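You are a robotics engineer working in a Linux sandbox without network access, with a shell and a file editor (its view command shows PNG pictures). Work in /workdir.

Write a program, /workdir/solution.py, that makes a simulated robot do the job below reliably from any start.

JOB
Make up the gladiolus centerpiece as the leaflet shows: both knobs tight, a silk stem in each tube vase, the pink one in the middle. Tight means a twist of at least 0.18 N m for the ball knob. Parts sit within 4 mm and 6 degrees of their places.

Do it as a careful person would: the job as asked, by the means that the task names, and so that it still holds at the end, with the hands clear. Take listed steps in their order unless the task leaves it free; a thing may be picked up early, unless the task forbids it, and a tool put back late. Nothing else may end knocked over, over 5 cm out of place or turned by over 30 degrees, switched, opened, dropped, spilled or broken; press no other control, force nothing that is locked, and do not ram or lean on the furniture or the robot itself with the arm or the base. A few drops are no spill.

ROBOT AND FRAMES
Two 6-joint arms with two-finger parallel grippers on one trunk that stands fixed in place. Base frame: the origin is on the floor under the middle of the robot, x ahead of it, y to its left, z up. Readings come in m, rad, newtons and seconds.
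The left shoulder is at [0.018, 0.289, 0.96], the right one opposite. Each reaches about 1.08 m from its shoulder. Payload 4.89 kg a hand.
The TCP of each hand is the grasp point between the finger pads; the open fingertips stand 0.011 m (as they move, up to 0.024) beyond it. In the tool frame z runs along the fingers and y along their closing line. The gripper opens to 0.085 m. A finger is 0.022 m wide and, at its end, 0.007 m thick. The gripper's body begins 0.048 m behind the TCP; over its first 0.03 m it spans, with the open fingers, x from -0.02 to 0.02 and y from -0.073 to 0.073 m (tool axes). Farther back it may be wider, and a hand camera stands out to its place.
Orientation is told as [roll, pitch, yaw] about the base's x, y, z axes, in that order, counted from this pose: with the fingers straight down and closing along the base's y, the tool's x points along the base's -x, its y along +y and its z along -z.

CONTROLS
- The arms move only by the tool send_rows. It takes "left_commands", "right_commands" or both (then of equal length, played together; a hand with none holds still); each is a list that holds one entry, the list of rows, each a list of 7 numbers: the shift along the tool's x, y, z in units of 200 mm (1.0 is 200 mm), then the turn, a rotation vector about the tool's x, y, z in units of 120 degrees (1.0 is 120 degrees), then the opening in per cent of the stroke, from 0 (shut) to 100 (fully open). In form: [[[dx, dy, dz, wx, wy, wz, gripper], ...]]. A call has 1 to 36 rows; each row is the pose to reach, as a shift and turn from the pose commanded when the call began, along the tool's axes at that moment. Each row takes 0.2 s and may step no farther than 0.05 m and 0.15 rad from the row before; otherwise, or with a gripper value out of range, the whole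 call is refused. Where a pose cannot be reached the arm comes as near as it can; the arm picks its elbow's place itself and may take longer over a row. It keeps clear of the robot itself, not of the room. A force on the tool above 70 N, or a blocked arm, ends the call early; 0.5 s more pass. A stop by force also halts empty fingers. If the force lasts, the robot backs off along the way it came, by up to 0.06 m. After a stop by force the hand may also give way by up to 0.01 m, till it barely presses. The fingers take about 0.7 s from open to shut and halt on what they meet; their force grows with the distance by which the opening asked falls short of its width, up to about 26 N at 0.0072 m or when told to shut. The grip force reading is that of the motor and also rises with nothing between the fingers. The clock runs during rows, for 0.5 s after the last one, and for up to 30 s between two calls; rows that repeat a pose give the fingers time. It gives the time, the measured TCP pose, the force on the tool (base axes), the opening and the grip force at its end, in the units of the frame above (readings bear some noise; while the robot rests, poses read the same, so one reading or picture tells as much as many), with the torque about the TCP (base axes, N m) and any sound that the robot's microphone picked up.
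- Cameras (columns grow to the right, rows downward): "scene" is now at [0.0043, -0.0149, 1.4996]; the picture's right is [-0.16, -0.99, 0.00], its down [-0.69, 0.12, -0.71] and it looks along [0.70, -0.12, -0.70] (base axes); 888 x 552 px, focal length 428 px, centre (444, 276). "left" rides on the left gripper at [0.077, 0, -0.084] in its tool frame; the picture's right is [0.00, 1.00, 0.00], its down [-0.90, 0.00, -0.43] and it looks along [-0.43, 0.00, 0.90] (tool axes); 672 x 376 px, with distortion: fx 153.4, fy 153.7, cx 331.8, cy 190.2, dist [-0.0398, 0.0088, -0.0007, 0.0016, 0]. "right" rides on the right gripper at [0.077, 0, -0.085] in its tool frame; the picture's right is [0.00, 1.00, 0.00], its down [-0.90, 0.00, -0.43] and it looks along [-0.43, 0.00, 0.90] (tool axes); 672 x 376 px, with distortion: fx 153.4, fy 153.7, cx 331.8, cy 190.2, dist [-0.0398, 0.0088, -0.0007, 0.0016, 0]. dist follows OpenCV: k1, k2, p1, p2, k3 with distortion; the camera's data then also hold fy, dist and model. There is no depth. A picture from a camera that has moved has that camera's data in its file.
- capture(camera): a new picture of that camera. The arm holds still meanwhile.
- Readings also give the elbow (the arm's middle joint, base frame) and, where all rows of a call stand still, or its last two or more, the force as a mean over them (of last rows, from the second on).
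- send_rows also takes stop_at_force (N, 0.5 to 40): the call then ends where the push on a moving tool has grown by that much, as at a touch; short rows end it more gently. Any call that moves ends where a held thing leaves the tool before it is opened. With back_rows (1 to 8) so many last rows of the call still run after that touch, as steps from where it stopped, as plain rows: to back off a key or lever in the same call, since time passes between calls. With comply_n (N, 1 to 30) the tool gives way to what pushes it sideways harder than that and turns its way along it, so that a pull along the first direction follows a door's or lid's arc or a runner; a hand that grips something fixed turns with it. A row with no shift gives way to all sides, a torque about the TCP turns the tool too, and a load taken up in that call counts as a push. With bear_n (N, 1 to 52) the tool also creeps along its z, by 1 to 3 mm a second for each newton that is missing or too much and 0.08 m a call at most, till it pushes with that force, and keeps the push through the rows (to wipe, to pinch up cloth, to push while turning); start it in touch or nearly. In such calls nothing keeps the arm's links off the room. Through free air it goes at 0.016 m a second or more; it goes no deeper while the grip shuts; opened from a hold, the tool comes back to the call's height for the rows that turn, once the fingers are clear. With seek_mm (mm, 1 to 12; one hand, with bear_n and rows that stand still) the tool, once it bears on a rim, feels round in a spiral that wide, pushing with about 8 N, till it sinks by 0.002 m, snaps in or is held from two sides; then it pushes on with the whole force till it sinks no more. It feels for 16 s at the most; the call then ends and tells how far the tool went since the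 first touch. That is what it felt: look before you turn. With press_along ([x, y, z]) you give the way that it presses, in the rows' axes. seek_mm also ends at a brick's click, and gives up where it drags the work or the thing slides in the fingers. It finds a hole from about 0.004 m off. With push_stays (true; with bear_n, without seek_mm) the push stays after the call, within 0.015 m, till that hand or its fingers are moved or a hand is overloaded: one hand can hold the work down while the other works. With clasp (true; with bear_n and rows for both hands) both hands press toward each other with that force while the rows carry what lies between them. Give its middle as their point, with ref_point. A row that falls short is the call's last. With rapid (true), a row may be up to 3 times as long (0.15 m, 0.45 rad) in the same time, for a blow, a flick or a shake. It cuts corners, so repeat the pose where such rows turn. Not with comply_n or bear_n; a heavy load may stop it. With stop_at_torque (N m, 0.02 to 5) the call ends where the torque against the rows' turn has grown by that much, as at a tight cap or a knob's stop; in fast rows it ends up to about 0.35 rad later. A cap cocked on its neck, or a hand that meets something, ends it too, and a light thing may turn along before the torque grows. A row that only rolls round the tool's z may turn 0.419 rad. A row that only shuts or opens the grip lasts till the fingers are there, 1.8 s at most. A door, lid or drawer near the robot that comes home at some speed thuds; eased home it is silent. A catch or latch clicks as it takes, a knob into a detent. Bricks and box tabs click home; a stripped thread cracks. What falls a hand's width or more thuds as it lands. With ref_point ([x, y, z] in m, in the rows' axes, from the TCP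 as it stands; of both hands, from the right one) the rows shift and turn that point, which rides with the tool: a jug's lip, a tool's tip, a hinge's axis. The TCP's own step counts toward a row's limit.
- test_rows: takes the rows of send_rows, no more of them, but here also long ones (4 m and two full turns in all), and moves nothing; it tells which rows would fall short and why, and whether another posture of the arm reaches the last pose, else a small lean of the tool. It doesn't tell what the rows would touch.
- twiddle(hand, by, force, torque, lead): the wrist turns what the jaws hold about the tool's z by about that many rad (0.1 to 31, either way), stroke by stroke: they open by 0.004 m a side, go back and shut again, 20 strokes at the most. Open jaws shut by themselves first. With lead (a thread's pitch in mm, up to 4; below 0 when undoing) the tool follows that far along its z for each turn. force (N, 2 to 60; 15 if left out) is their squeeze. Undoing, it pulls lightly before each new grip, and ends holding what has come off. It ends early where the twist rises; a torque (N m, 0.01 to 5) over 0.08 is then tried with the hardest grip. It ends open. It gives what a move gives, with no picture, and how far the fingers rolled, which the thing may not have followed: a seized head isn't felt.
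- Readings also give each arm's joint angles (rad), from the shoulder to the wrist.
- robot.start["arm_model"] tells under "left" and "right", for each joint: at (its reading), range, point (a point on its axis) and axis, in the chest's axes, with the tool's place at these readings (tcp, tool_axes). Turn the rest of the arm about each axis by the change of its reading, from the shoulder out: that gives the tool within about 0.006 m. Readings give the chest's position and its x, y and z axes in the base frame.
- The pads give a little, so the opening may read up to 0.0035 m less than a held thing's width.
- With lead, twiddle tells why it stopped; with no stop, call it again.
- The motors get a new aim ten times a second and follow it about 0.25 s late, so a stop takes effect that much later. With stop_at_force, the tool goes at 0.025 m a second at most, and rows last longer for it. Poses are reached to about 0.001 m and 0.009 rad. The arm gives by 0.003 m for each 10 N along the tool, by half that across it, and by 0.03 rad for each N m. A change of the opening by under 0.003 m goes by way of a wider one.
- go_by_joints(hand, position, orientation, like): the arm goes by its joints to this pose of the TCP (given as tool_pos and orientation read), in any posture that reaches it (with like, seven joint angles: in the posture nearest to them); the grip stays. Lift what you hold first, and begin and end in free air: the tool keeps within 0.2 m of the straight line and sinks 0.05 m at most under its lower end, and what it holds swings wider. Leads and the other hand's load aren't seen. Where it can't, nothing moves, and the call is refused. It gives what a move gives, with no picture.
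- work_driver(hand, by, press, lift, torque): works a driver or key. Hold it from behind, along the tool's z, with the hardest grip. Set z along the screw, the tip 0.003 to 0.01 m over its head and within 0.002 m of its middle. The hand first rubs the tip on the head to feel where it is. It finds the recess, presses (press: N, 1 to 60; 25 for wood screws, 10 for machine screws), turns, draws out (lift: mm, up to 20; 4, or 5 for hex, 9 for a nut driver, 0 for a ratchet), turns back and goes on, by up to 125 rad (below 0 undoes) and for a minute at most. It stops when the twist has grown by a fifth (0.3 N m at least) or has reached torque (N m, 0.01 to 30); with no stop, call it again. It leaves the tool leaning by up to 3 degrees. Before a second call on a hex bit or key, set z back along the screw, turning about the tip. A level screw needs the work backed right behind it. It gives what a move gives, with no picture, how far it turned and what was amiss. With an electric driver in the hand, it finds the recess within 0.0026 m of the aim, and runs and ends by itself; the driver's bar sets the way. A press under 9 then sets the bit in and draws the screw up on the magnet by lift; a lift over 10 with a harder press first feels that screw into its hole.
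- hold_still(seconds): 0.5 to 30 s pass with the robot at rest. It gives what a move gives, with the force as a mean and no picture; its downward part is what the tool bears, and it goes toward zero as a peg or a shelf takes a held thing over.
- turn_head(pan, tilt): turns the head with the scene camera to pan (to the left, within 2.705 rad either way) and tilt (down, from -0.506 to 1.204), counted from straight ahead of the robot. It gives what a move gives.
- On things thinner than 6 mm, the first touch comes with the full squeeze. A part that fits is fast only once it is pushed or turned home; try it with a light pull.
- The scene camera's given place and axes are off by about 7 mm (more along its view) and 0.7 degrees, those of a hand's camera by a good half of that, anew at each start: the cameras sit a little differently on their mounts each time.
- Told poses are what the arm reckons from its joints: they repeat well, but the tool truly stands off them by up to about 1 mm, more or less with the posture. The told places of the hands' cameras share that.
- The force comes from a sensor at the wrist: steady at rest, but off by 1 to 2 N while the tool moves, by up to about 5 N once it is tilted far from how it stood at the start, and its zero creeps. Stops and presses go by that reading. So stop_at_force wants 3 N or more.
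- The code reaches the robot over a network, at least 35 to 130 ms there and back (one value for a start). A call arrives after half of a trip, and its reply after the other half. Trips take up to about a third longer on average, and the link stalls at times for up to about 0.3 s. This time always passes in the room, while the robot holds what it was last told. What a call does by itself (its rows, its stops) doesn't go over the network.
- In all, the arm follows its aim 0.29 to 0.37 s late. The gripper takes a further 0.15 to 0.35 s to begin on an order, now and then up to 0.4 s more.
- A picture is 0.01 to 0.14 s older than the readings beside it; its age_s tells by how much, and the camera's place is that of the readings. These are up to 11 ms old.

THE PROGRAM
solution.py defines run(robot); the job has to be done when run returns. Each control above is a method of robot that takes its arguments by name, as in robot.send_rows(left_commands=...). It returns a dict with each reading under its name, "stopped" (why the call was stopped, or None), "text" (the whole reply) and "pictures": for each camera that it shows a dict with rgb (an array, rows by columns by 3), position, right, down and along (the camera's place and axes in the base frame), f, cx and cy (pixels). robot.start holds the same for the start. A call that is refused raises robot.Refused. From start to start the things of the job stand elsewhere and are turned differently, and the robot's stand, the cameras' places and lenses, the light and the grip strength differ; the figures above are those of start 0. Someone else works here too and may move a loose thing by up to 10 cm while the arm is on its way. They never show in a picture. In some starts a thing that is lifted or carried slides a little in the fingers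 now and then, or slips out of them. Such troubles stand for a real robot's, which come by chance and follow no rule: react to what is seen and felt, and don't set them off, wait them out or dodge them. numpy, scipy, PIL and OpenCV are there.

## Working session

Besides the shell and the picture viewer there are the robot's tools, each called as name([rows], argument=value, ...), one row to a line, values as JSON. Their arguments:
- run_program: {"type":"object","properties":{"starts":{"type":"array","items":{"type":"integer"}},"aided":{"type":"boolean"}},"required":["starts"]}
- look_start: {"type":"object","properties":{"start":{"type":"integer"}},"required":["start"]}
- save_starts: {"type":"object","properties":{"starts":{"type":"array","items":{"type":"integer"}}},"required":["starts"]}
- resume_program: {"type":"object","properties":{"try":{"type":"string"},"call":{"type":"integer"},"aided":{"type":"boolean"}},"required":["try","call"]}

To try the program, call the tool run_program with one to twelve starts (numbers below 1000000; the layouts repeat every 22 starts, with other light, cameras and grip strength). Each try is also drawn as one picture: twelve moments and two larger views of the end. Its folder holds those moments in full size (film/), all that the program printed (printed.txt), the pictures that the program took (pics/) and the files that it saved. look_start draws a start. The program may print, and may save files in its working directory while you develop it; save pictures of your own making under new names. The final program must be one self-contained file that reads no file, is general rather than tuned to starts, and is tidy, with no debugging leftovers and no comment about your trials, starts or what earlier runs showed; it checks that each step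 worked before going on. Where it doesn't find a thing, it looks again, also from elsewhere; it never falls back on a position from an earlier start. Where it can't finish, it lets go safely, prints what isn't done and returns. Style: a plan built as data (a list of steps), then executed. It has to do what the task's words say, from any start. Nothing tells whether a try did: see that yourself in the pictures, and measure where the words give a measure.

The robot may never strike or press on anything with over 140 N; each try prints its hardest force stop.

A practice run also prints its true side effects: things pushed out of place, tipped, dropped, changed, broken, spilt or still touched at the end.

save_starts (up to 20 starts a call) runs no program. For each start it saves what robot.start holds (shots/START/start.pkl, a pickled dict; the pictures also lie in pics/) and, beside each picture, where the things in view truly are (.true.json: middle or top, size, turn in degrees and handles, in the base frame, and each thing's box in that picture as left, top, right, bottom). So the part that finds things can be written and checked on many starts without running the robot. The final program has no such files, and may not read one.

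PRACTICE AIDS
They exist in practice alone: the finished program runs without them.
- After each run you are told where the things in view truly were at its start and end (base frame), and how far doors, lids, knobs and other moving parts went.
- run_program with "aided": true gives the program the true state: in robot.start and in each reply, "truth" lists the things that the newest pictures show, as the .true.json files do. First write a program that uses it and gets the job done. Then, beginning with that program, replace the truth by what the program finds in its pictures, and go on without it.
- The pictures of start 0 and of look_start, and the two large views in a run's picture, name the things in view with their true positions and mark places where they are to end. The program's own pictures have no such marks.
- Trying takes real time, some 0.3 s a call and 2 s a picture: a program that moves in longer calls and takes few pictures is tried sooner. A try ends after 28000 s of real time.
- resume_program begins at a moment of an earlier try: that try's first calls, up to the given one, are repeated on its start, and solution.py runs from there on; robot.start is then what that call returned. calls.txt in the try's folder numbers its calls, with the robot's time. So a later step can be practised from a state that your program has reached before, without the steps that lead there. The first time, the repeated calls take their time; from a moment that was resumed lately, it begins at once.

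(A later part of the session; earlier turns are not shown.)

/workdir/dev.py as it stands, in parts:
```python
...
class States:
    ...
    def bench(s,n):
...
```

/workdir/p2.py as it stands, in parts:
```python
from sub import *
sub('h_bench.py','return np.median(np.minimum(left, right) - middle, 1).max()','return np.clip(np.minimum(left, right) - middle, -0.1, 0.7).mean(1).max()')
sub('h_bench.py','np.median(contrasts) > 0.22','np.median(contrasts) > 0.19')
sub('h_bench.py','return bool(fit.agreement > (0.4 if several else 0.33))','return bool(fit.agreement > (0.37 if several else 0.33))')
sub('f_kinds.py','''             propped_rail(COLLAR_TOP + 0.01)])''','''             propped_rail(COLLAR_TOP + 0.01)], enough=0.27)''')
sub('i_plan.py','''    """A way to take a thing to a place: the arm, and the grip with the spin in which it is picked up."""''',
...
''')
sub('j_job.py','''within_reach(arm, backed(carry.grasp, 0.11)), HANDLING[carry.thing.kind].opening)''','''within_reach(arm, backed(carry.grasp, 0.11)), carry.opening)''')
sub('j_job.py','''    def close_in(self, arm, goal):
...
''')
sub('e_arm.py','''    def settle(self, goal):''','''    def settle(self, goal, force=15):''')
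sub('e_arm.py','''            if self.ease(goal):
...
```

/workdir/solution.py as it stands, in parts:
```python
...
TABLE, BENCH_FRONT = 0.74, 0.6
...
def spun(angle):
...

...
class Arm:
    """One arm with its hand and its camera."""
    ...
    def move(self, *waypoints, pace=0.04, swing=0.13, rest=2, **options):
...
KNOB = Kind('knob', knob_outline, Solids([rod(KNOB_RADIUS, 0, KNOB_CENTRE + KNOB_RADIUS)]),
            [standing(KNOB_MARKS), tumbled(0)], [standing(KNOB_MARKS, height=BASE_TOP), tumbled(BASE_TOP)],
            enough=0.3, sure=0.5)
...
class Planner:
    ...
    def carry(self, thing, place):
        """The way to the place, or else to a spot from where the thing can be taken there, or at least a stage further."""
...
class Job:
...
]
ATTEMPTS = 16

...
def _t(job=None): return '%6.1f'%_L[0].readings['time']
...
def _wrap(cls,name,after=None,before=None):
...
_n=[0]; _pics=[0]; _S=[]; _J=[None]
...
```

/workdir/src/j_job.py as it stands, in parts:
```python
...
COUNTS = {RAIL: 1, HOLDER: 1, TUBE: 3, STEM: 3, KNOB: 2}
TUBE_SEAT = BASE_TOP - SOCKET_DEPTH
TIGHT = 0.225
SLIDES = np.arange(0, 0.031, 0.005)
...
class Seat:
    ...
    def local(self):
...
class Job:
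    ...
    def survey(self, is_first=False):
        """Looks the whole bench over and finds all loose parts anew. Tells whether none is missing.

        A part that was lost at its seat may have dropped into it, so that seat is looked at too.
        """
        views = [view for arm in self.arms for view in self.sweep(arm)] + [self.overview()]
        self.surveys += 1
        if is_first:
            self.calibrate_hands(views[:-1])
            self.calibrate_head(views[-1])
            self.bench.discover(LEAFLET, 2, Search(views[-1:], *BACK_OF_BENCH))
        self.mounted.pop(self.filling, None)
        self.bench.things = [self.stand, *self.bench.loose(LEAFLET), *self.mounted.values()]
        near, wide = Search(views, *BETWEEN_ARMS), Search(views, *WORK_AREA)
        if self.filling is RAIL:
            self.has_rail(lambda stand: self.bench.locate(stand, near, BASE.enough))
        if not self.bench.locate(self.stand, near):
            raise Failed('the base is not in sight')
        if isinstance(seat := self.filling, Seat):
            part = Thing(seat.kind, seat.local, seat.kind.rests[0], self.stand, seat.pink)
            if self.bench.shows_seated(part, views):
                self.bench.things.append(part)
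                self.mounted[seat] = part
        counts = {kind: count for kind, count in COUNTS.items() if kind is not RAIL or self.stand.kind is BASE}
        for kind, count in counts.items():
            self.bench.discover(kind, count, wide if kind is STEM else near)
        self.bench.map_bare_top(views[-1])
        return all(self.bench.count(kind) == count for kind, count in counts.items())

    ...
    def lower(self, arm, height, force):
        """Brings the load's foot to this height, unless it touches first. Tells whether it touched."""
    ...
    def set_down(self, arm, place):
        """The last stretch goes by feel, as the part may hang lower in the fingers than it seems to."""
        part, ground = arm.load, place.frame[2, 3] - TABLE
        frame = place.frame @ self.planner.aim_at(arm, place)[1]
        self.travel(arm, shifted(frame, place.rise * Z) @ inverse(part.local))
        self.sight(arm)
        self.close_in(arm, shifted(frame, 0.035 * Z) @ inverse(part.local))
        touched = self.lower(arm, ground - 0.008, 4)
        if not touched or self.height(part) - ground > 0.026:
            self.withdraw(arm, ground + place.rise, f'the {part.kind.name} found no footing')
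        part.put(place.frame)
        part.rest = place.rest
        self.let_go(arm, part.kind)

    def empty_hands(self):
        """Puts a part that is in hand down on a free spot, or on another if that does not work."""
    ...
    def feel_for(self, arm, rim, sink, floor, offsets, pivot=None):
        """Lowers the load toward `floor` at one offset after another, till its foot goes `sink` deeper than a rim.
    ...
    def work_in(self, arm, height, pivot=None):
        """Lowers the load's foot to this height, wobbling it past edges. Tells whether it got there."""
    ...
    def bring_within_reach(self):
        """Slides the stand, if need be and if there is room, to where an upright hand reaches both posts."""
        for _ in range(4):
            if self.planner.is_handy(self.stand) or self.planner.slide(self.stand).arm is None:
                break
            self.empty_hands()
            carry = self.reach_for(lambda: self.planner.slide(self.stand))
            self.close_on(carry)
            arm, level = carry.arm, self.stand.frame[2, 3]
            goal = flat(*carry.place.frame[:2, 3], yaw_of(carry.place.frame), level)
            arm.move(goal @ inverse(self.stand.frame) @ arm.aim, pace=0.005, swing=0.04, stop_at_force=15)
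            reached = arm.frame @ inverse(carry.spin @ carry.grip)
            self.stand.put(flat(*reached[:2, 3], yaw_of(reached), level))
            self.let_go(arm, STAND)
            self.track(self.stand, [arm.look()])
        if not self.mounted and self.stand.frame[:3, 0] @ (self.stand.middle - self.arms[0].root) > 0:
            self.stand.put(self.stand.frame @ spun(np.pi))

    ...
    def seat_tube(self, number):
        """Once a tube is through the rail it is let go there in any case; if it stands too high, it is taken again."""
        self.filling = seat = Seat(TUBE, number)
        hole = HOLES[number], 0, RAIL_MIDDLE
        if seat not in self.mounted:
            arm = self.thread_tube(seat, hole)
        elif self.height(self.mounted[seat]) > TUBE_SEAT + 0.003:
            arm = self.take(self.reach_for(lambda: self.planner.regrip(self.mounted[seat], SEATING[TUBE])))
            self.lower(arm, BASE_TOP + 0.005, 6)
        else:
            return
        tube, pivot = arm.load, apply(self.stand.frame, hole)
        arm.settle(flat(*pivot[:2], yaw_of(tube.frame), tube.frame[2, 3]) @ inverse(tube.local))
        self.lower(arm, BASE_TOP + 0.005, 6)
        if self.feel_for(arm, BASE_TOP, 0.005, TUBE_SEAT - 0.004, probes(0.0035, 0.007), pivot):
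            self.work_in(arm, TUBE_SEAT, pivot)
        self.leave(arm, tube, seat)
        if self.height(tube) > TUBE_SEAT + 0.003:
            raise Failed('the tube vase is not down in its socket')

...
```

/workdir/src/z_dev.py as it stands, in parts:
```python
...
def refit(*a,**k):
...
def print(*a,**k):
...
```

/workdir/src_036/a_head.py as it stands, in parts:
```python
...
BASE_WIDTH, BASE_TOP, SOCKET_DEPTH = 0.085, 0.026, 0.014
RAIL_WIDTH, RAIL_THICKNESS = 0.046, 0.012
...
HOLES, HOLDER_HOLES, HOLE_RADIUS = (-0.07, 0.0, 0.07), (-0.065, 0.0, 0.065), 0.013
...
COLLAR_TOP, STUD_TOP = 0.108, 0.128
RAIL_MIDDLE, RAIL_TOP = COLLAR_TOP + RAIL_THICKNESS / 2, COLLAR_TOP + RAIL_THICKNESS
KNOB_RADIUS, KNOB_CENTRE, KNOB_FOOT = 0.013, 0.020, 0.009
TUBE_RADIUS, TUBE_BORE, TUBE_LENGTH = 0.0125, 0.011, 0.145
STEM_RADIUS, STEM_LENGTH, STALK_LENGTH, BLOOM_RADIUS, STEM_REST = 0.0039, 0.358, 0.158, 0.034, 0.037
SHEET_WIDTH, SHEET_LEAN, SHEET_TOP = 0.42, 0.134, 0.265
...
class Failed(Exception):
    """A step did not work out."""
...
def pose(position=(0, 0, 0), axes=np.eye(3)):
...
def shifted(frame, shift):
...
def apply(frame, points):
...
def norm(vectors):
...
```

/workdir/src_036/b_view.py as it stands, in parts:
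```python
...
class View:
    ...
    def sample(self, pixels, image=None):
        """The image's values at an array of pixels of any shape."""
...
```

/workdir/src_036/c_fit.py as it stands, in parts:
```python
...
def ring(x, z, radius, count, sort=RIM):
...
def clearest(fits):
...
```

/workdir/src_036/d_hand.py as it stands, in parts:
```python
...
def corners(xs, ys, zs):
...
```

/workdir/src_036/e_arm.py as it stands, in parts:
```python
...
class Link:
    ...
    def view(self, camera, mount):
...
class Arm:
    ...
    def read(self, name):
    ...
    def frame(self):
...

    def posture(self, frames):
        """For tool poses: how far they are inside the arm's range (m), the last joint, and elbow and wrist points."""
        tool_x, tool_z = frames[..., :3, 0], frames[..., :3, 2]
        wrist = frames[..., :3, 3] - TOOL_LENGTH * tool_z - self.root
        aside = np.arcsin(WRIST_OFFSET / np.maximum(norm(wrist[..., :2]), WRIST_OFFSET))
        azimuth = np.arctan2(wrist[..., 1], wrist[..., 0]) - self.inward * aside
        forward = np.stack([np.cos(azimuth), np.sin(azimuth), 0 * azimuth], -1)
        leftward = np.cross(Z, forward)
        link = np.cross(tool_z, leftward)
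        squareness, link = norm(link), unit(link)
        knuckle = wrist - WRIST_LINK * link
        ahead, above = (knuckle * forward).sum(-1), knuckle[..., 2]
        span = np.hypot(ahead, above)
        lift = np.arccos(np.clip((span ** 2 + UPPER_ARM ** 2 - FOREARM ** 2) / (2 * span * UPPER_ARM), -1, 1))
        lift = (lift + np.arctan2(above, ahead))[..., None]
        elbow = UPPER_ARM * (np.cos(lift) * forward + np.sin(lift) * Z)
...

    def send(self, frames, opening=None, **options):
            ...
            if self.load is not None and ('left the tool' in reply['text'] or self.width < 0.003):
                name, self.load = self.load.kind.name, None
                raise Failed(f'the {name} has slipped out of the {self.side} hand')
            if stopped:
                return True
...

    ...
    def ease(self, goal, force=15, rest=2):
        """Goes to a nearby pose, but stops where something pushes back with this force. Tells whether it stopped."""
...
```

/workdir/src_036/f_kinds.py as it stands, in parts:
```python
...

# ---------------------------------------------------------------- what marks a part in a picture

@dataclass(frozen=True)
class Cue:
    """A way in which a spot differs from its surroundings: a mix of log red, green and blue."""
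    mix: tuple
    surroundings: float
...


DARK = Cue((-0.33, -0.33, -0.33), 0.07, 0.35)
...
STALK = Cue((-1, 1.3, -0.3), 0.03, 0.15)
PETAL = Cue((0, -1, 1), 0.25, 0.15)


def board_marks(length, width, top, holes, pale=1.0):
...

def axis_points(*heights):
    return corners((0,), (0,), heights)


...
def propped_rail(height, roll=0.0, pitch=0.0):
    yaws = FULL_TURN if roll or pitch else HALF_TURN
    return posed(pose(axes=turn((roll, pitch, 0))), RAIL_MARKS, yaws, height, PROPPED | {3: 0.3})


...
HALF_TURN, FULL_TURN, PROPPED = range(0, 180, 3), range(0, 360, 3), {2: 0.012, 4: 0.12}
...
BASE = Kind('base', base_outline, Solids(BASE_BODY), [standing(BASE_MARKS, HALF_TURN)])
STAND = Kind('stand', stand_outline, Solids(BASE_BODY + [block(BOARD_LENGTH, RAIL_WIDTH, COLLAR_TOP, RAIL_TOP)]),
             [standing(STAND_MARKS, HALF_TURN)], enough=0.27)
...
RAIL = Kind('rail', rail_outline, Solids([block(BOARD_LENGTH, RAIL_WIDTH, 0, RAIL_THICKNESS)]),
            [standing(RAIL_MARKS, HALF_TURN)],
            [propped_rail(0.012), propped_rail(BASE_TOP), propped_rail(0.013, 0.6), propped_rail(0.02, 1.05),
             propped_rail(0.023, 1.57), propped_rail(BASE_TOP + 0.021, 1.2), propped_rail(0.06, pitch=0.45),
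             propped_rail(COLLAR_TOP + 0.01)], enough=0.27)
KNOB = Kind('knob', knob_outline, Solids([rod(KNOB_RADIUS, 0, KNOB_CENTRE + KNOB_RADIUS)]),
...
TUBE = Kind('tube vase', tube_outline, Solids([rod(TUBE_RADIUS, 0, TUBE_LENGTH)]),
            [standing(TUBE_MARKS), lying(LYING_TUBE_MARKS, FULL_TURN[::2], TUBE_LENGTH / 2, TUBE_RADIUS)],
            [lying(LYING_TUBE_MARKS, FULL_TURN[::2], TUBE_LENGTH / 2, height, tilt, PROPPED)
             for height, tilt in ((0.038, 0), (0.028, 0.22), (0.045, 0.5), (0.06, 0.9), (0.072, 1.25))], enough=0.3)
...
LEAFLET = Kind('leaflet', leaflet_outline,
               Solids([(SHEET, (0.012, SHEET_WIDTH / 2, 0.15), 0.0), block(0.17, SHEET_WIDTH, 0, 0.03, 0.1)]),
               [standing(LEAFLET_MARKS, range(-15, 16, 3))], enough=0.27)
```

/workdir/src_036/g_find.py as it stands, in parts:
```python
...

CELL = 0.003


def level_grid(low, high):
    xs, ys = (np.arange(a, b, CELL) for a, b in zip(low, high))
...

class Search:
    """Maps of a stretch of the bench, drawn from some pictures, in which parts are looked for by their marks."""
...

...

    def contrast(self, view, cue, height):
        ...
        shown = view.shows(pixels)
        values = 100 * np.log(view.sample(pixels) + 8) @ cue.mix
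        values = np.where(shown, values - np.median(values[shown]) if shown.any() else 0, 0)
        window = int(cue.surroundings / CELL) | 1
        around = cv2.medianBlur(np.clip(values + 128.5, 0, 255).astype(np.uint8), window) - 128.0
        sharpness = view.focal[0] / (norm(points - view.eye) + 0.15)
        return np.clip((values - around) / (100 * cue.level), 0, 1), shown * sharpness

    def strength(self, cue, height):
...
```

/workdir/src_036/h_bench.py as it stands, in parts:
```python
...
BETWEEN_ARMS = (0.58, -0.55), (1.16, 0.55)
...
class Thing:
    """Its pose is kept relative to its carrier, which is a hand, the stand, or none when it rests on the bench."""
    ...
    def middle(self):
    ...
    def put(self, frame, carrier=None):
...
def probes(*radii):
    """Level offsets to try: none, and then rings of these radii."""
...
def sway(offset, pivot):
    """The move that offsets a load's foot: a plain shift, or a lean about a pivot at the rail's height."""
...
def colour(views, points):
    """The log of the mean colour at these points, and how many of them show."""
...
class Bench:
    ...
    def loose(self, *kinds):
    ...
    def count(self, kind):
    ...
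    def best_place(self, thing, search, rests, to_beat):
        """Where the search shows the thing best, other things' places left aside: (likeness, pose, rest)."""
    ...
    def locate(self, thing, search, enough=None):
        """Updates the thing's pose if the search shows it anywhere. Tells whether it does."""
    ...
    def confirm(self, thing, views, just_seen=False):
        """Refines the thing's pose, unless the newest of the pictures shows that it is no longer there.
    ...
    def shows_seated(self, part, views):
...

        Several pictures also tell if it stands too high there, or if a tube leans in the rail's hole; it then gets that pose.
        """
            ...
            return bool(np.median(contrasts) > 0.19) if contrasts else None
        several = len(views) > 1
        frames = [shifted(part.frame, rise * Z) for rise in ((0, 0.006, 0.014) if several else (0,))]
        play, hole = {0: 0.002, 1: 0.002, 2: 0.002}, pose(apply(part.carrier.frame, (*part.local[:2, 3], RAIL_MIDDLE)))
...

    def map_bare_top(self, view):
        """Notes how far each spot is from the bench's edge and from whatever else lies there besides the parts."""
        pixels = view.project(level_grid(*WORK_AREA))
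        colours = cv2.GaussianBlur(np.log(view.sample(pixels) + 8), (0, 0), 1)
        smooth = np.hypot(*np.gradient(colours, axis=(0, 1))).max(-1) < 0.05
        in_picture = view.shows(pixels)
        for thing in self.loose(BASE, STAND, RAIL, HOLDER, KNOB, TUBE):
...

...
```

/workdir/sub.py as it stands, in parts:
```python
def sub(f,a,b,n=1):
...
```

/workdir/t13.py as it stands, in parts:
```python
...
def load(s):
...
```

```bash
cd /workdir && cat > p1.py <<'E'
exec(open('sub.py').read())
sub('f_kinds.py','''    """A way in which a spot differs from its surroundings: a mix of log red, green and blue."""''',
 '''    """A way in which a spot differs from its surroundings: in a mix of log red, green and blue, or by a change of colour."""''')
sub('f_kinds.py','''PETAL = Cue((0, -1, 1), 0.25, 0.15)
''','''PETAL = Cue((0, -1, 1), 0.25, 0.15)
EDGE = Cue((), CELL, 0.1)
''')
sub('f_kinds.py','''def axis_points(*heights):''','''def rail_edge_marks():
    """Marks that also hold for a rail that is propped up, so that light shows through its holes."""
    rims, hollows = (np.vstack([ring(x, RAIL_THICKNESS, radius, 8)[:, :3] for x in HOLES]) for radius in (0.0125, 0.006))
    sides = corners(np.linspace(-0.12, 0.12, 7), (-RAIL_WIDTH / 2, RAIL_WIDTH / 2), (RAIL_THICKNESS,))
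    between = corners((-0.098, -0.035, 0.035, 0.098), (-0.009, 0, 0.009), (RAIL_THICKNESS,))
    return [(EDGE, 1.0, rims), (EDGE, 0.5, sides), (EDGE, -1.2, between), (DARK, 0.3, hollows), (DARK, -0.3, between)]


def axis_points(*heights):''')
sub('f_kinds.py','''RAIL_MARKS, yaws, height, PROPPED | {3: 0.3})''','''rail_edge_marks(), yaws, height, PROPPED | {3: 0.3})''')
sub('f_kinds.py','''            [propped_rail(0.012), propped_rail(BASE_TOP), propped_rail(0.013, 0.6), propped_rail(0.02, 1.05),
             propped_rail(0.023, 1.57), propped_rail(BASE_TOP + 0.021, 1.2), propped_rail(0.06, pitch=0.45),
             propped_rail(COLLAR_TOP + 0.01)], enough=0.27)''',
'''            [propped_rail(0.012), propped_rail(BASE_TOP), propped_rail(0.045), propped_rail(COLLAR_TOP + 0.01),
             propped_rail(0.013, 0.6), propped_rail(0.02, 1.05), propped_rail(0.023, 1.57), propped_rail(0.047, 1.2),
             propped_rail(COLLAR_TOP + 0.016, 0.6), propped_rail(0.03, pitch=0.22), propped_rail(0.06, pitch=0.45)],
            enough=0.27)''')
sub('f_kinds.py','''# ---------------------------------------------------------------- what marks a part in a picture

''','''# ---------------------------------------------------------------- what marks a part in a picture

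CELL = 0.003


''')
sub('g_find.py','''CELL = 0.003


''','')
sub('g_find.py','''        values = 100 * np.log(view.sample(pixels) + 8) @ cue.mix
        values = np.where(shown, values - np.median(values[shown]) if shown.any() else 0, 0)
        window = int(cue.surroundings / CELL) | 1
        around = cv2.medianBlur(np.clip(values + 128.5, 0, 255).astype(np.uint8), window) - 128.0
        sharpness = view.focal[0] / (norm(points - view.eye) + 0.15)
        return np.clip((values - around) / (100 * cue.level), 0, 1), shown * sharpness
''','''        colours = 100 * np.log(view.sample(pixels) + 8)
        if cue is EDGE:
            values = steepness(colours)
        else:
            values = colours @ cue.mix
            values = np.where(shown, values - np.median(values[shown]) if shown.any() else 0, 0)
            window = int(cue.surroundings / CELL) | 1
            values -= cv2.medianBlur(np.clip(values + 128.5, 0, 255).astype(np.uint8), window) - 128.0
        sharpness = view.focal[0] / (norm(points - view.eye) + 0.15)
        return np.clip(values / (100 * cue.level), 0, 1), shown * sharpness
''')
sub('g_find.py','''class Search:''','''def steepness(colours):
    return np.hypot(*np.gradient(colours, axis=(0, 1))).max(-1)


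class Search:''')
sub('h_bench.py','''        colours = cv2.GaussianBlur(np.log(view.sample(pixels) + 8), (0, 0), 1)
        smooth = np.hypot(*np.gradient(colours, axis=(0, 1))).max(-1) < 0.05
''','''        smooth = steepness(cv2.GaussianBlur(np.log(view.sample(pixels) + 8), (0, 0), 1)) < 0.05
''')
# seat check
between('h_bench.py','''        several = len(views) > 1
''','''    def map_bare_top''','''        frames, play = [part.frame], {0: 0.002, 1: 0.002, 2: 0.002}
        hole = pose(apply(part.carrier.frame, (*part.local[:2, 3], RAIL_MIDDLE)))
        if len(views) > 1:
            frames += [shifted(part.frame, rise * Z) for rise in (0.006, SOCKET_DEPTH)]
        if len(views) > 1 and part.kind is TUBE:
            caught = frames[-1], shifted(part.frame, (RAIL_MIDDLE - TUBE_SEAT) * Z)
            frames += [sway(offset, hole[:3, 3]) @ frame for frame in caught for offset in probes(0.007)[1:]]
            play |= {3: 0.03, 4: 0.03}
        fit = clearest(refit(self.fit(part, views, frame, play, hole)) for frame in frames)
        if fit.looked_for < 10:
            return None
        if len(views) > 1 and (fit.frame - part.frame)[2, 3] > 0.003:
            part.put(fit.frame, part.carrier)
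        return bool(fit.agreement > {1: 0.33, 2: 0.37}.get(len(views), 0.46))

''')
sub('h_bench.py','''        Several pictures also tell if it stands too high there, or if a tube leans in the rail's hole; it then gets that pose.''',
'''        Several pictures also tell if it stands too high there, or if a tube is caught in the rail; it then gets that pose.''')
sub('j_job.py','''TUBE_SEAT = BASE_TOP - SOCKET_DEPTH
''','')
sub('a_head.py','''TUBE_RADIUS, TUBE_BORE, TUBE_LENGTH = 0.0125, 0.011, 0.145
''','''TUBE_RADIUS, TUBE_BORE, TUBE_LENGTH, TUBE_SEAT = 0.0125, 0.011, 0.145, BASE_TOP - SOCKET_DEPTH
''')
# slip: keep clear of where it was lost
sub('e_arm.py','''                name, self.load = self.load.kind.name, None
                raise Failed(f'the {name} has slipped out of the {self.side} hand')
''','''                self.lose()
''')
sub('e_arm.py','''    def posture(self, frames):''','''    def lose(self):
        """Notes that the load is gone. Till it is found again, the spot where it was lost is kept clear of."""
        part, self.load = self.load, None
        part.put(part.frame)
        raise Failed(f'the {part.kind.name} has slipped out of the {self.side} hand')

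    def posture(self, frames):''')
sub('j_job.py','''        if not self.bench.locate(self.stand, near):
            raise''','''        if not (self.bench.locate(self.stand, near) or self.bench.confirm(self.stand, views)):
            raise''')
sub('j_job.py','''        touched = self.lower(arm, ground - 0.008, 4)
''','''        touched = self.lower(arm, ground - 0.03, 4)
''')
sub('j_job.py','''            self.lower(arm, BASE_TOP + 0.005, 6)
        else:
            return
''','''            arm.ease(shifted(arm.aim, 0.005 * Z), 6)
        else:
            return
''')
sub('j_job.py','''        self.lower(arm, BASE_TOP + 0.005, 6)
        if self.feel_for(arm, BASE_TOP,''','''        self.work_in(arm, BASE_TOP + 0.009)
        if self.feel_for(arm, BASE_TOP,''')
sub('j_job.py','''            self.empty_hands()
            self.survey()
''','''            self.empty_hands()
            if not self.survey():
                self.survey()
''')
E
python3 p1.py && ./mk.sh && cat > t95.py <<'E'
exec(open('t36.py').read().rsplit('if __name__',1)[0])
for run,n,T in pickle.load(open('v/hardrails.pkl','rb')):
    S=States(run); V=[S.view(k) for k in range(n,n+9)]; B=S.bench(n); B.things=[t for t in B.things if t.kind in(BASE,STAND,LEAFLET)]
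    near=Search(V,*BETWEEN_ARMS); t=Thing(RAIL,pose(),RAIL.rests[0]); t0=time.time(); LK.clear(); st=B.loose(BASE)[0]
    a=B.locate(st,near); b=B.confirm(st,V); LK.clear()
    ok=B.locate(t,near); print(run,n,'base',a,b,'rail',ok,np.round(LK,2),ok and '%.1f mm %.2f'%(1000*norm((t.frame-T)[:3,3]),t.frame[:3,2]@T[:3,2]),'%.0fs'%(time.time()-t0),flush=True)
E
python3 t95.py
```

```text
2140 solution.py
035_start67 26 base True True rail True [0.   0.48] 0.0 mm 1.00 19s
035_start67 35 base True True rail True [0.   0.49] 0.0 mm 1.00 20s
035_start67 44 base True True rail True [0.   0.48] 0.0 mm 1.00 19s
036_start101 15 base True True rail True [0.  0.6] 0.0 mm 1.00 9s
036_start103 15 base True True rail True [0.   0.79] 0.0 mm 1.00 4s
036_start109 14 base True True rail True [0.   0.49] 0.0 mm 1.00 20s
036_start109 23 base False True rail True [0.   0.58] 0.0 mm 1.00 16s
036_start109 32 base False True rail True [0.   0.48] 0.0 mm 1.00 20s
036_start109 41 base True True rail True [0.  0.6] 0.0 mm 1.00 16s
036_start109 55 base True True rail True [0.   0.37] 0.0 mm 1.00 22s
036_start109 64 base True True rail True [0.   0.47] 0.0 mm 1.00 20s
```

```bash
cd /workdir && cat > p2.py <<'E'
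exec(open('sub.py').read())
between('h_bench.py','''    def locate(self, thing, search, enough=None):''','''        _, frame, rest = best''','''    def locate(self, thing, search, enough=None):
        """Updates the thing's pose if the search shows it anywhere. Tells whether it does.

        Where the likeness that is `enough` is given, only the thing's usual rests count.
        """
        kind = thing.kind
        best = self.best_place(thing, search, kind.rests, enough or kind.enough)
        if best[0] < 0.5 and enough is None:
            perches = [rest for rest in kind.perches if len(search.views) > 2 or rest is thing.rest]
            perched = self.best_place(thing, search, perches, max(kind.enough, 1.25 * best[0]))
            best = max(best, perched, key=lambda found: found[0])
''')
E
python3 p2.py && cat > x_stress.py <<'E'

# ---- dev only: forced drops
_R=[None]; _todo={}; _due=[None]
_send=Arm.send
def _drop(arm):
    t=arm.load; print(_t(),' FORCED DROP',t.kind.name,np.round(t.middle,3),'call',_n[0]); _todo[t.kind]-=1; _due[0]=None
    arm.load=None; _send(arm,[arm.aim]*3,min(.085,arm.width+.008)); arm.load=t; arm.lose()
def _ssend(arm,frames,opening=None,**o):
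    if arm.load is not None and _due[0] is not None and arm.load.middle[2]-TABLE>0.04:
        k=int((_due[0]-arm.link.readings['time'])/.2)
        if k<len(frames):
            if k>0: _send(arm,frames[:k],opening,**o)
            if arm.load is not None: _drop(arm)
    return _send(arm,frames,opening,**o)
Arm.send=_ssend
def _took(s,arm,carry):
    k=carry.thing.kind; _due[0]=None
    if _todo.get(k,0)>0 and not (k is RAIL and _todo[k]==1): _due[0]=s.link.readings['time']+_R[0].uniform(3,17)
_wrap(Job,'take',_took)
_ci=Job.close_in
def _close(s,arm,goal):
    if arm.load is not None and arm.load.kind is RAIL and _todo[RAIL]==1 and norm((goal-s.stand.frame)[:2,3])<.1:
        r=_R[0]; d=s.stand.frame[:3,:3]@(r.uniform(-.02,.02),r.choice([-1,1])*r.uniform(.002,.03),r.uniform(0,.03))
        arm.move(shifted(arm.aim,d)@spun(r.normal(0,.08))); _drop(arm)
    return _ci(s,arm,goal)
Job.close_in=_close
_run2=run
def run(robot):
    _R[0]=np.random.default_rng(int(np.asarray(robot.start['pictures']['scene']['rgb'],int).sum()))
    _todo.update({RAIL:1,KNOB:1,TUBE:2})
    _run2(robot)
E
./mk.sh x_stress.py; sed -i 's/^ATTEMPTS = 16/ATTEMPTS = 7/' solution.py; cp -r src src_037
```

```text
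2175 solution.py
```

run_program(starts=[112,113,114,115,116,117,118,119,120,121,122,123])

```text
start 112: the program ran to its end; ended at 1975 s after 737 calls; force stops 0; side effects: none; picture: runs/037_start112/film.png
truly, at the start (base frame, m): vase stand base middle [0.83, -0.169, 0.804], turned 170.0 degrees; top rail middle [0.834, 0.08, 0.746], turned 3.0 degrees; tube vase middle [0.665, 0.078, 0.812], turned 105.0 degrees; silk gladiolus middle [0.877, -0.394, 0.776], turned -96.0 degrees; tube vase middle [0.778, -0.016, 0.812], turned 2.0 degrees; silk gladiolus middle [0.869, -0.468, 0.776], turned -96.0 degrees; tube vase middle [0.946, -0.031, 0.812], turned 129.0 degrees; silk gladiolus middle [0.885, -0.319, 0.776], turned -96.0 degrees; ball knob middle [0.745, 0.265, 0.757], turned -120.0 degrees; ball knob middle [0.801, 0.275, 0.757], turned 5.0 degrees; garage door remote middle [0.76, 0.44, 0.748], turned 7.0 degrees
truly, at the end (base frame, m): vase stand base middle [0.779, -0.168, 0.804], turned 161.0 degrees; top rail middle [0.779, -0.168, 0.854], turned -19.0 degrees; tube vase middle [0.845, -0.191, 0.824], turned 129.0 degrees; silk gladiolus middle [0.72, -0.14, 0.939], turned -87.0 degrees; tube vase middle [0.713, -0.145, 0.824], turned -149.0 degrees; silk gladiolus middle [0.784, -0.159, 0.938], turned -74.0 degrees; tube vase middle [0.779, -0.168, 0.824], turned 155.0 degrees; silk gladiolus middle [0.856, -0.19, 0.938], turned -67.0 degrees; ball knob middle [0.89, -0.207, 0.877], turned -98.0 degrees; ball knob middle [0.668, -0.13, 0.877], turned -34.0 degrees
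truly, parts that move: blue mailer right inner wall turns from 90 (shut) to 0 (open) degrees: -0 at the start, -0 to -0 on the way, -0 at the end; blue mailer right wall top turns from 90 (shut) to 0 (open) degrees: -0 at the start, -0 to -0 on the way, -0 at the end; blue mailer right outer wall turns from 90 (shut) to 0 (open) degrees: -0 at the start, -0 to -0 on the way, -0 at the end; blue mailer right front ear turns from 90 (shut) to 0 (open) degrees: -0 at the start, -0 to -0 on the way, -0 at the end; blue mailer right back ear turns from 90 (shut) to 0 (open) degrees: 0 at the start, 0 to 0 on the way, 0 at the end
set the rail on the posts: the rail has slipped out of the right hand
set the rail on the posts: the rail had to be dragged clear first
screw a knob onto the far post: the knob has slipped out of the left hand
stand a tube vase in the far hole: the tube vase has slipped out of the right hand
stand a tube vase in the far hole: the tube vase has slipped out of the right hand
stand a tube vase in the far hole: the tube vase does not go through the rail
stand a tube vase in the far hole: the tube vase does not go through the rail
put a white stem in the near vase: the stand is not where it was
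The centerpiece is made up.
end t1975 cpu 125 calls 737 pics 177

start 113: the program ran to its end; ended at 1193 s after 364 calls; force stops 0; side effects: none; picture: runs/037_start113/film.png
truly, at the start (base frame, m): vase stand base middle [0.869, -0.225, 0.804], turned -11.0 degrees; top rail middle [0.65, 0.059, 0.746], turned 95.0 degrees; tube vase middle [0.906, -0.037, 0.818], turned -79.0 degrees; silk gladiolus middle [0.805, -0.526, 0.776], turned -93.0 degrees; tube vase middle [0.877, 0.149, 0.812], turned 160.0 degrees; silk gladiolus middle [0.801, -0.601, 0.776], turned -93.0 degrees; tube vase middle [0.826, 0.155, 0.812], turned 43.0 degrees; silk gladiolus middle [0.809, -0.451, 0.776], turned -93.0 degrees; ball knob middle [0.787, 0.077, 0.757], turned -116.0 degrees; ball knob middle [0.835, -0.115, 0.757], turned -117.0 degrees; garage door remote middle [0.76, 0.34, 0.748], turned 7.0 degrees; blue mailer right inner wall middle [0.745, 0.443, 0.741], turned to -0.0 degrees (shut 90.0, open 0.0); blue mailer right wall top middle [0.745, 0.475, 0.741], turned to -0.0 degrees (shut 90.0, open 0.0); blue mailer right outer wall middle [0.745, 0.507, 0.741], turned to -0.0 degrees (shut 90.0, open 0.0); stem rest middle [0.797, -0.525, 0.759], turned -93.0 degrees; blue mailer right front ear middle [0.671, 0.52, 0.741], turned to -0.0 degrees (shut 90.0, open 0.0)
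truly, at the end (base frame, m): vase stand base middle [0.809, -0.245, 0.804], turned -29.0 degrees; top rail middle [0.809, -0.245, 0.854], turned -29.0 degrees; tube vase middle [0.906, -0.037, 0.818], turned -79.0 degrees; silk gladiolus middle [0.805, -0.526, 0.776], turned -93.0 degrees; tube vase middle [0.877, 0.149, 0.812], turned 160.0 degrees; silk gladiolus middle [0.801, -0.601, 0.776], turned -93.0 degrees; tube vase middle [0.826, 0.155, 0.812], turned 43.0 degrees; silk gladiolus middle [0.809, -0.451, 0.776], turned -93.0 degrees; ball knob middle [0.912, -0.303, 0.877], turned -109.0 degrees; ball knob middle [0.911, -0.227, 0.752], turned 149.0 degrees
truly, parts that move: blue mailer right inner wall turns from 90 (shut) to 0 (open) degrees: -0 at the start, -0 to -0 on the way, -0 at the end; blue mailer right wall top turns from 90 (shut) to 0 (open) degrees: -0 at the start, -0 to -0 on the way, -0 at the end; blue mailer right outer wall turns from 90 (shut) to 0 (open) degrees: -0 at the start, -0 to -0 on the way, -0 at the end; blue mailer right front ear turns from 90 (shut) to 0 (open) degrees: -0 at the start, -0 to -0 on the way, -0 at the end; blue mailer right back ear turns from 90 (shut) to 0 (open) degrees: 0 at the start, 0 to 0 on the way, 0 at the end; blue mailer right lid wing turns from 90 (shut) to 0 (open) degrees: 0 at the start, 0 to 0 on the way, 0 at the end
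set the rail on the posts: the rail has slipped out of the right hand
screw a knob onto the far post: the knob has slipped out of the right hand
screw a knob onto the near post: the knob is not where it was
screw a knob onto the near post: the knob is not where it was
screw a knob onto the near post: the right hand got no proper grip on the knob
screw a knob onto the near post: the knob is not where it was
screw a knob onto the near post: the right hand got no proper grip on the knob
screw a knob onto the near post: something is in the way of the right hand
screw a knob onto the near post: the knob had to be dragged clear first
Not done: screw a knob onto the near post; tighten the near knob; stand a tube vase in the far hole; stand a tube vase in the middle hole; stand a tube vase in the near hole; put a white stem in the far vase; put the pink stem in the middle vase; put a white stem in the near vase; clear the hands and look the centerpiece over
end t1193 cpu 173 calls 364 pics 124

start 114: the program ran to its end; ended at 1043 s after 275 calls; force stops 0; side effects: none; picture: runs/037_start114/film.png
truly, at the start (base frame, m): vase stand base middle [0.777, -0.061, 0.804], turned -162.0 degrees; top rail middle [0.875, 0.17, 0.746], turned -3.0 degrees; tube vase middle [0.659, 0.251, 0.812], turned 83.0 degrees; silk gladiolus middle [0.819, -0.321, 0.776], turned -90.0 degrees; tube vase middle [0.84, 0.239, 0.812], turned 42.0 degrees; silk gladiolus middle [0.818, -0.396, 0.776], turned -90.0 degrees; tube vase middle [0.86, 0.397, 0.812], turned 91.0 degrees; silk gladiolus middle [0.819, -0.246, 0.776], turned -90.0 degrees; ball knob middle [0.79, 0.358, 0.757], turned 26.0 degrees; ball knob middle [0.721, 0.285, 0.757], turned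 -77.0 degrees; stem rest middle [0.811, -0.321, 0.759], turned -90.0 degrees; garage door remote middle [0.76, 0.54, 0.748], turned 7.0 degrees
truly, at the end (base frame, m): vase stand base middle [0.777, -0.061, 0.804], turned -162.0 degrees; top rail middle [0.718, 0.069, 0.746], turned 29.0 degrees; tube vase middle [0.659, 0.251, 0.812], turned 83.0 degrees; silk gladiolus middle [0.819, -0.321, 0.776], turned -90.0 degrees; tube vase middle [0.84, 0.239, 0.812], turned 42.0 degrees; silk gladiolus middle [0.818, -0.396, 0.776], turned -90.0 degrees; tube vase middle [0.86, 0.397, 0.812], turned 91.0 degrees; silk gladiolus middle [0.819, -0.246, 0.776], turned -90.0 degrees; ball knob middle [0.79, 0.358, 0.757], turned 26.0 degrees; ball knob middle [0.721, 0.285, 0.757], turned -77.0 degrees
truly, parts that move: blue mailer right inner wall turns from 90 (shut) to 0 (open) degrees: -0 at the start, -0 to -0 on the way, -0 at the end; blue mailer right wall top turns from 90 (shut) to 0 (open) degrees: -0 at the start, -0 to -0 on the way, -0 at the end; blue mailer right outer wall turns from 90 (shut) to 0 (open) degrees: -0 at the start, -0 to -0 on the way, -0 at the end; blue mailer right front ear turns from 90 (shut) to 0 (open) degrees: -0 at the start, -0 to -0 on the way, -0 at the end; blue mailer right back ear turns from 90 (shut) to 0 (open) degrees: 0 at the start, 0 to 0 on the way, 0 at the end
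set the rail on the posts: the rail has slipped out of the left hand
set the rail on the posts: no such rail is in sight
set the rail on the posts: the rail is not where it was
set the rail on the posts: no such rail is in sight
set the rail on the posts: no such rail is in sight
set the rail on the posts: no such rail is in sight
set the rail on the posts: the rail has slipped out of the left hand
Not done: set the rail on the posts; screw a knob onto the far post; tighten the far knob; screw a knob onto the near post; tighten the near knob; stand a tube vase in the far hole; stand a tube vase in the middle hole; stand a tube vase in the near hole; put a white stem in the far vase; put the pink stem in the middle vase; put a white stem in the near vase; clear the hands and look the centerpiece over
end t1043 cpu 355 calls 275 pics 116

start 115: the program ran to its end; ended at 1619 s after 460 calls; force stops 0; side effects: vases knob1 on the floor; picture: runs/037_start115/film.png
truly, at the start (base frame, m): vase stand base middle [0.791, -0.117, 0.804], turned 176.0 degrees; top rail middle [0.873, 0.094, 0.746], turned 1.0 degrees; tube vase middle [0.709, 0.296, 0.812], turned 9.0 degrees; silk gladiolus middle [0.833, -0.356, 0.776], turned -88.0 degrees; tube vase middle [0.854, 0.275, 0.818], turned -102.0 degrees; silk gladiolus middle [0.835, -0.431, 0.776], turned -88.0 degrees; tube vase middle [0.96, -0.094, 0.812], turned -156.0 degrees; silk gladiolus middle [0.831, -0.281, 0.776], turned -88.0 degrees; ball knob middle [0.774, 0.17, 0.757], turned 114.0 degrees; ball knob middle [0.72, 0.02, 0.757], turned -57.0 degrees; garage door remote middle [0.76, 0.49, 0.748], turned 7.0 degrees; stem rest middle [0.825, -0.357, 0.759], turned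 -88.0 degrees; tube holder middle [0.854, 0.275, 0.753], turned -102.0 degrees; blue mailer right inner wall middle [0.745, 0.593, 0.741], turned to -0.0 degrees (shut 90.0, open 0.0); blue mailer right wall top middle [0.745, 0.625, 0.741], turned to -0.0 degrees (shut 90.0, open 0.0); blue mailer right front ear middle [0.671, 0.67, 0.741], turned to -0.0 degrees (shut 90.0, open 0.0)
truly, at the end (base frame, m): vase stand base middle [0.773, -0.118, 0.804], turned 158.0 degrees; top rail middle [0.773, -0.118, 0.854], turned -22.0 degrees; tube vase middle [0.709, 0.296, 0.812], turned 9.0 degrees; silk gladiolus middle [0.833, -0.356, 0.776], turned -88.0 degrees; tube vase middle [0.854, 0.275, 0.818], turned -102.0 degrees; silk gladiolus middle [0.835, -0.431, 0.776], turned -88.0 degrees; tube vase middle [0.96, -0.094, 0.812], turned -156.0 degrees; silk gladiolus middle [0.831, -0.281, 0.776], turned -88.0 degrees; ball knob middle [0.883, -0.162, 0.877], turned 105.0 degrees; ball knob middle [0.539, 0.09, 0.013], turned 125.0 degrees
truly, parts that move: blue mailer right inner wall turns from 90 (shut) to 0 (open) degrees: -0 at the start, -0 to -0 on the way, -0 at the end; blue mailer right wall top turns from 90 (shut) to 0 (open) degrees: -0 at the start, -0 to -0 on the way, -0 at the end; blue mailer right front ear turns from 90 (shut) to 0 (open) degrees: -0 at the start, -0 to -0 on the way, -0 at the end; blue mailer right outer wall turns from 90 (shut) to 0 (open) degrees: -0 at the start, -0 to -0 on the way, -0 at the end; blue mailer right back ear turns from 90 (shut) to 0 (open) degrees: 0 at the start, 0 to 0 on the way, 0 at the end
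set the rail on the posts: the rail has slipped out of the left hand
screw a knob onto the far post: the knob has slipped out of the right hand
screw a knob onto the near post: no such knob is in sight
screw a knob onto the near post: no such knob is in sight
screw a knob onto the near post: no such knob is in sight
screw a knob onto the near post: no such knob is in sight
screw a knob onto the near post: no such knob is in sight
screw a knob onto the near post: no such knob is in sight
screw a knob onto the near post: no such knob is in sight
Not done: screw a knob onto the near post; tighten the near knob; stand a tube vase in the far hole; stand a tube vase in the middle hole; stand a tube vase in the near hole; put a white stem in the far vase; put the pink stem in the middle vase; put a white stem in the near vase; clear the hands and look the centerpiece over
end t1618 cpu 414 calls 460 pics 171

start 116: the program ran to its end; ended at 1634 s after 524 calls; force stops 0; side effects: vases rail was dropped, not set down; vases tube0 was dropped, not set down; vases tube2 was dropped, not set down; picture: runs/037_start116/film.png
truly, at the start (base frame, m): vase stand base middle [0.784, -0.284, 0.804], turned -168.0 degrees; top rail middle [0.826, -0.013, 0.746], turned 171.0 degrees; tube vase middle [0.643, 0.089, 0.812], turned 157.0 degrees; silk gladiolus middle [0.821, -0.54, 0.776], turned -94.0 degrees; tube vase middle [0.813, -0.177, 0.812], turned 176.0 degrees; silk gladiolus middle [0.815, -0.615, 0.776], turned -94.0 degrees; tube vase middle [0.808, -0.117, 0.812], turned -95.0 degrees; silk gladiolus middle [0.827, -0.465, 0.776], turned -94.0 degrees; ball knob middle [0.697, 0.245, 0.757], turned 39.0 degrees; ball knob middle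 [0.811, 0.174, 0.757], turned -69.0 degrees; garage door remote middle [0.76, 0.34, 0.748], turned 7.0 degrees; blue mailer right inner wall middle [0.745, 0.443, 0.741], turned to -0.0 degrees (shut 90.0, open 0.0); blue mailer right wall top middle [0.745, 0.475, 0.741], turned to -0.0 degrees (shut 90.0, open 0.0); tube holder middle [0.86, 0.095, 0.753], turned -90.0 degrees; blue mailer right front ear middle [0.671, 0.52, 0.741], turned to -0.0 degrees (shut 90.0, open 0.0); blue mailer right outer wall middle [0.745, 0.507, 0.741], turned to -0.0 degrees (shut 90.0, open 0.0)
truly, at the end (base frame, m): vase stand base middle [0.787, -0.284, 0.804], turned -170.0 degrees; top rail middle [0.787, -0.285, 0.854], turned -170.0 degrees; tube vase middle [0.856, -0.272, 0.824], turned 100.0 degrees; silk gladiolus middle [0.725, -0.289, 0.939], turned -78.0 degrees; tube vase middle [0.787, -0.284, 0.824], turned 152.0 degrees; silk gladiolus middle [0.797, -0.282, 0.939], turned -107.0 degrees; tube vase middle [0.718, -0.297, 0.824], turned -137.0 degrees; silk gladiolus middle [0.864, -0.267, 0.939], turned -53.0 degrees; ball knob middle [0.903, -0.264, 0.877], turned -42.0 degrees; ball knob middle [0.67, -0.304, 0.877], turned -82.0 degrees
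truly, parts that move: blue mailer right inner wall turns from 90 (shut) to 0 (open) degrees: -0 at the start, -0 to -0 on the way, -0 at the end; blue mailer right wall top turns from 90 (shut) to 0 (open) degrees: -0 at the start, -0 to -0 on the way, -0 at the end; blue mailer right front ear turns from 90 (shut) to 0 (open) degrees: -0 at the start, -0 to -0 on the way, -0 at the end; blue mailer right outer wall turns from 90 (shut) to 0 (open) degrees: -0 at the start, -0 to -0 on the way, -0 at the end; blue mailer right back ear turns from 90 (shut) to 0 (open) degrees: 0 at the start, 0 to 0 on the way, 0 at the end
set the rail on the posts: the rail has slipped out of the right hand
set the rail on the posts: the rail had to be dragged clear first
set the rail on the posts: the rail had to be dragged clear first
screw a knob onto the far post: the knob has slipped out of the left hand
stand a tube vase in the far hole: the tube vase has slipped out of the right hand
stand a tube vase in the middle hole: the tube vase has slipped out of the right hand
The centerpiece is made up.
end t1634 cpu 124 calls 524 pics 148

start 117: the program ran to its end; ended at 1486 s after 498 calls; force stops 0; side effects: none; picture: runs/037_start117/film.png
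truly, at the start (base frame, m): vase stand base middle [0.818, -0.188, 0.804], turned 14.0 degrees; top rail middle [0.862, -0.022, 0.746], turned -158.0 degrees; tube vase middle [0.728, 0.247, 0.812], turned 22.0 degrees; silk gladiolus middle [0.819, -0.4, 0.776], turned -90.0 degrees; tube vase middle [0.87, 0.114, 0.812], turned -129.0 degrees; silk gladiolus middle [0.819, -0.475, 0.776], turned -90.0 degrees; tube vase middle [0.99, 0.234, 0.812], turned -21.0 degrees; silk gladiolus middle [0.819, -0.325, 0.776], turned -90.0 degrees; ball knob middle [0.662, 0.112, 0.757], turned 84.0 degrees; ball knob middle [0.747, 0.107, 0.757], turned 141.0 degrees; stem rest middle [0.811, -0.4, 0.759], turned -90.0 degrees; garage door remote middle [0.76, 0.44, 0.748], turned 7.0 degrees; blue mailer right inner wall middle [0.745, 0.543, 0.741], turned to -0.0 degrees (shut 90.0, open 0.0); tube holder middle [0.86, 0.195, 0.753], turned -90.0 degrees; blue mailer right wall top middle [0.745, 0.575, 0.741], turned to -0.0 degrees (shut 90.0, open 0.0); blue mailer right front ear middle [0.671, 0.62, 0.741], turned to -0.0 degrees (shut 90.0, open 0.0)
truly, at the end (base frame, m): vase stand base middle [0.776, -0.208, 0.804], turned 4.0 degrees; top rail middle [0.775, -0.208, 0.854], turned -176.0 degrees; tube vase middle [0.845, -0.203, 0.824], turned 50.0 degrees; silk gladiolus middle [0.85, -0.194, 0.938], turned -54.0 degrees; tube vase middle [0.776, -0.207, 0.824], turned -81.0 degrees; silk gladiolus middle [0.786, -0.204, 0.939], turned -108.0 degrees; tube vase middle [0.706, -0.212, 0.824], turned -41.0 degrees; silk gladiolus middle [0.71, -0.203, 0.939], turned -81.0 degrees; ball knob middle [0.894, -0.2, 0.877], turned 137.0 degrees; ball knob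 middle [0.658, -0.215, 0.877], turned 8.0 degrees
truly, parts that move: blue mailer right inner wall turns from 90 (shut) to 0 (open) degrees: -0 at the start, -0 to -0 on the way, -0 at the end; blue mailer right wall top turns from 90 (shut) to 0 (open) degrees: -0 at the start, -0 to -0 on the way, -0 at the end; blue mailer right front ear turns from 90 (shut) to 0 (open) degrees: -0 at the start, -0 to -0 on the way, -0 at the end; blue mailer right outer wall turns from 90 (shut) to 0 (open) degrees: -0 at the start, -0 to -0 on the way, -0 at the end; blue mailer right back ear turns from 90 (shut) to 0 (open) degrees: 0 at the start, 0 to 0 on the way, 0 at the end; blue mailer right lid wing turns from 90 (shut) to 0 (open) degrees: 0 at the start, 0 to 0 on the way, 0 at the end
set the rail on the posts: the rail has slipped out of the right hand
set the rail on the posts: the rail had to be dragged clear first
screw a knob onto the far post: the knob has slipped out of the right hand
stand a tube vase in the far hole: the tube vase has slipped out of the right hand
stand a tube vase in the far hole: the tube vase has slipped out of the right hand
The centerpiece is made up.
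end t1486 cpu 68 calls 498 pics 144

start 118: the program ran to its end; ended at 2203 s after 733 calls; force stops 0; side effects: none; picture: runs/037_start118/film.png
truly, at the start (base frame, m): vase stand base middle [0.824, -0.248, 0.804], turned -20.0 degrees; top rail middle [0.809, -0.08, 0.746], turned -17.0 degrees; tube vase middle [0.632, 0.047, 0.812], turned 100.0 degrees; silk gladiolus middle [0.811, -0.549, 0.776], turned -91.0 degrees; tube vase middle [0.834, 0.154, 0.812], turned 105.0 degrees; silk gladiolus middle [0.809, -0.624, 0.776], turned -91.0 degrees; tube vase middle [0.986, -0.073, 0.812], turned -127.0 degrees; silk gladiolus middle [0.812, -0.474, 0.776], turned -91.0 degrees; ball knob middle [0.68, 0.023, 0.757], turned -31.0 degrees; ball knob middle [0.73, 0.054, 0.757], turned 169.0 degrees; stem rest middle [0.803, -0.549, 0.759], turned -91.0 degrees; garage door remote middle [0.76, 0.34, 0.748], turned 7.0 degrees; tube holder middle [0.86, 0.095, 0.753], turned -90.0 degrees
truly, at the end (base frame, m): vase stand base middle [0.822, -0.249, 0.804], turned -20.0 degrees; top rail middle [0.822, -0.25, 0.854], turned -20.0 degrees; tube vase middle [0.822, -0.249, 0.824], turned 49.0 degrees; silk gladiolus middle [0.889, -0.263, 0.939], turned -28.0 degrees; tube vase middle [0.756, -0.225, 0.824], turned -72.0 degrees; silk gladiolus middle [0.825, -0.24, 0.939], turned -73.0 degrees; tube vase middle [0.887, -0.273, 0.824], turned -129.0 degrees; silk gladiolus middle [0.766, -0.227, 0.939], turned -112.0 degrees; ball knob middle [0.933, -0.29, 0.877], turned -20.0 degrees; ball knob middle [0.711, -0.208, 0.877], turned -145.0 degrees
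truly, parts that move: blue mailer right inner wall turns from 90 (shut) to 0 (open) degrees: -0 at the start, -0 to -0 on the way, -0 at the end; blue mailer right wall top turns from 90 (shut) to 0 (open) degrees: -0 at the start, -0 to -0 on the way, -0 at the end; blue mailer right outer wall turns from 90 (shut) to 0 (open) degrees: -0 at the start, -0 to -0 on the way, -0 at the end; blue mailer right front ear turns from 90 (shut) to 0 (open) degrees: -0 at the start, -0 to -0 on the way, -0 at the end; blue mailer right back ear turns from 90 (shut) to 0 (open) degrees: 0 at the start, 0 to 0 on the way, 0 at the end; blue mailer right lid wing turns from 90 (shut) to 0 (open) degrees: 0 at the start, 0 to 0 on the way, 0 at the end
set the rail on the posts: the rail has slipped out of the right hand
screw a knob onto the far post: the knob has slipped out of the right hand
screw a knob onto the far post: the knob has slipped out of the right hand
screw a knob onto the far post: the knob has slipped out of the left hand
screw a knob onto the far post: the left hand has no clear way
screw a knob onto the near post: the knob has slipped out of the right hand
screw a knob onto the near post: the knob has slipped out of the right hand
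stand a tube vase in the far hole: the tube vase has slipped out of the right hand
stand a tube vase in the far hole: the tube vase has slipped out of the right hand
stand a tube vase in the near hole: the right hand has no clear way
stand a tube vase in the near hole: the right hand cannot bring the tube vase to its seat
while emptying the hand: the right hand has no clear way
The centerpiece is made up.
end t2203 cpu 215 calls 733 pics 195

start 119: the program ran to its end; ended at 1776 s after 553 calls; force stops 0; side effects: vases knob0 was dropped, not set down; vases tube0 was dropped, not set down; vases tube1 was dropped, not set down; vases rail was dropped, not set down; picture: runs/037_start119/film.png
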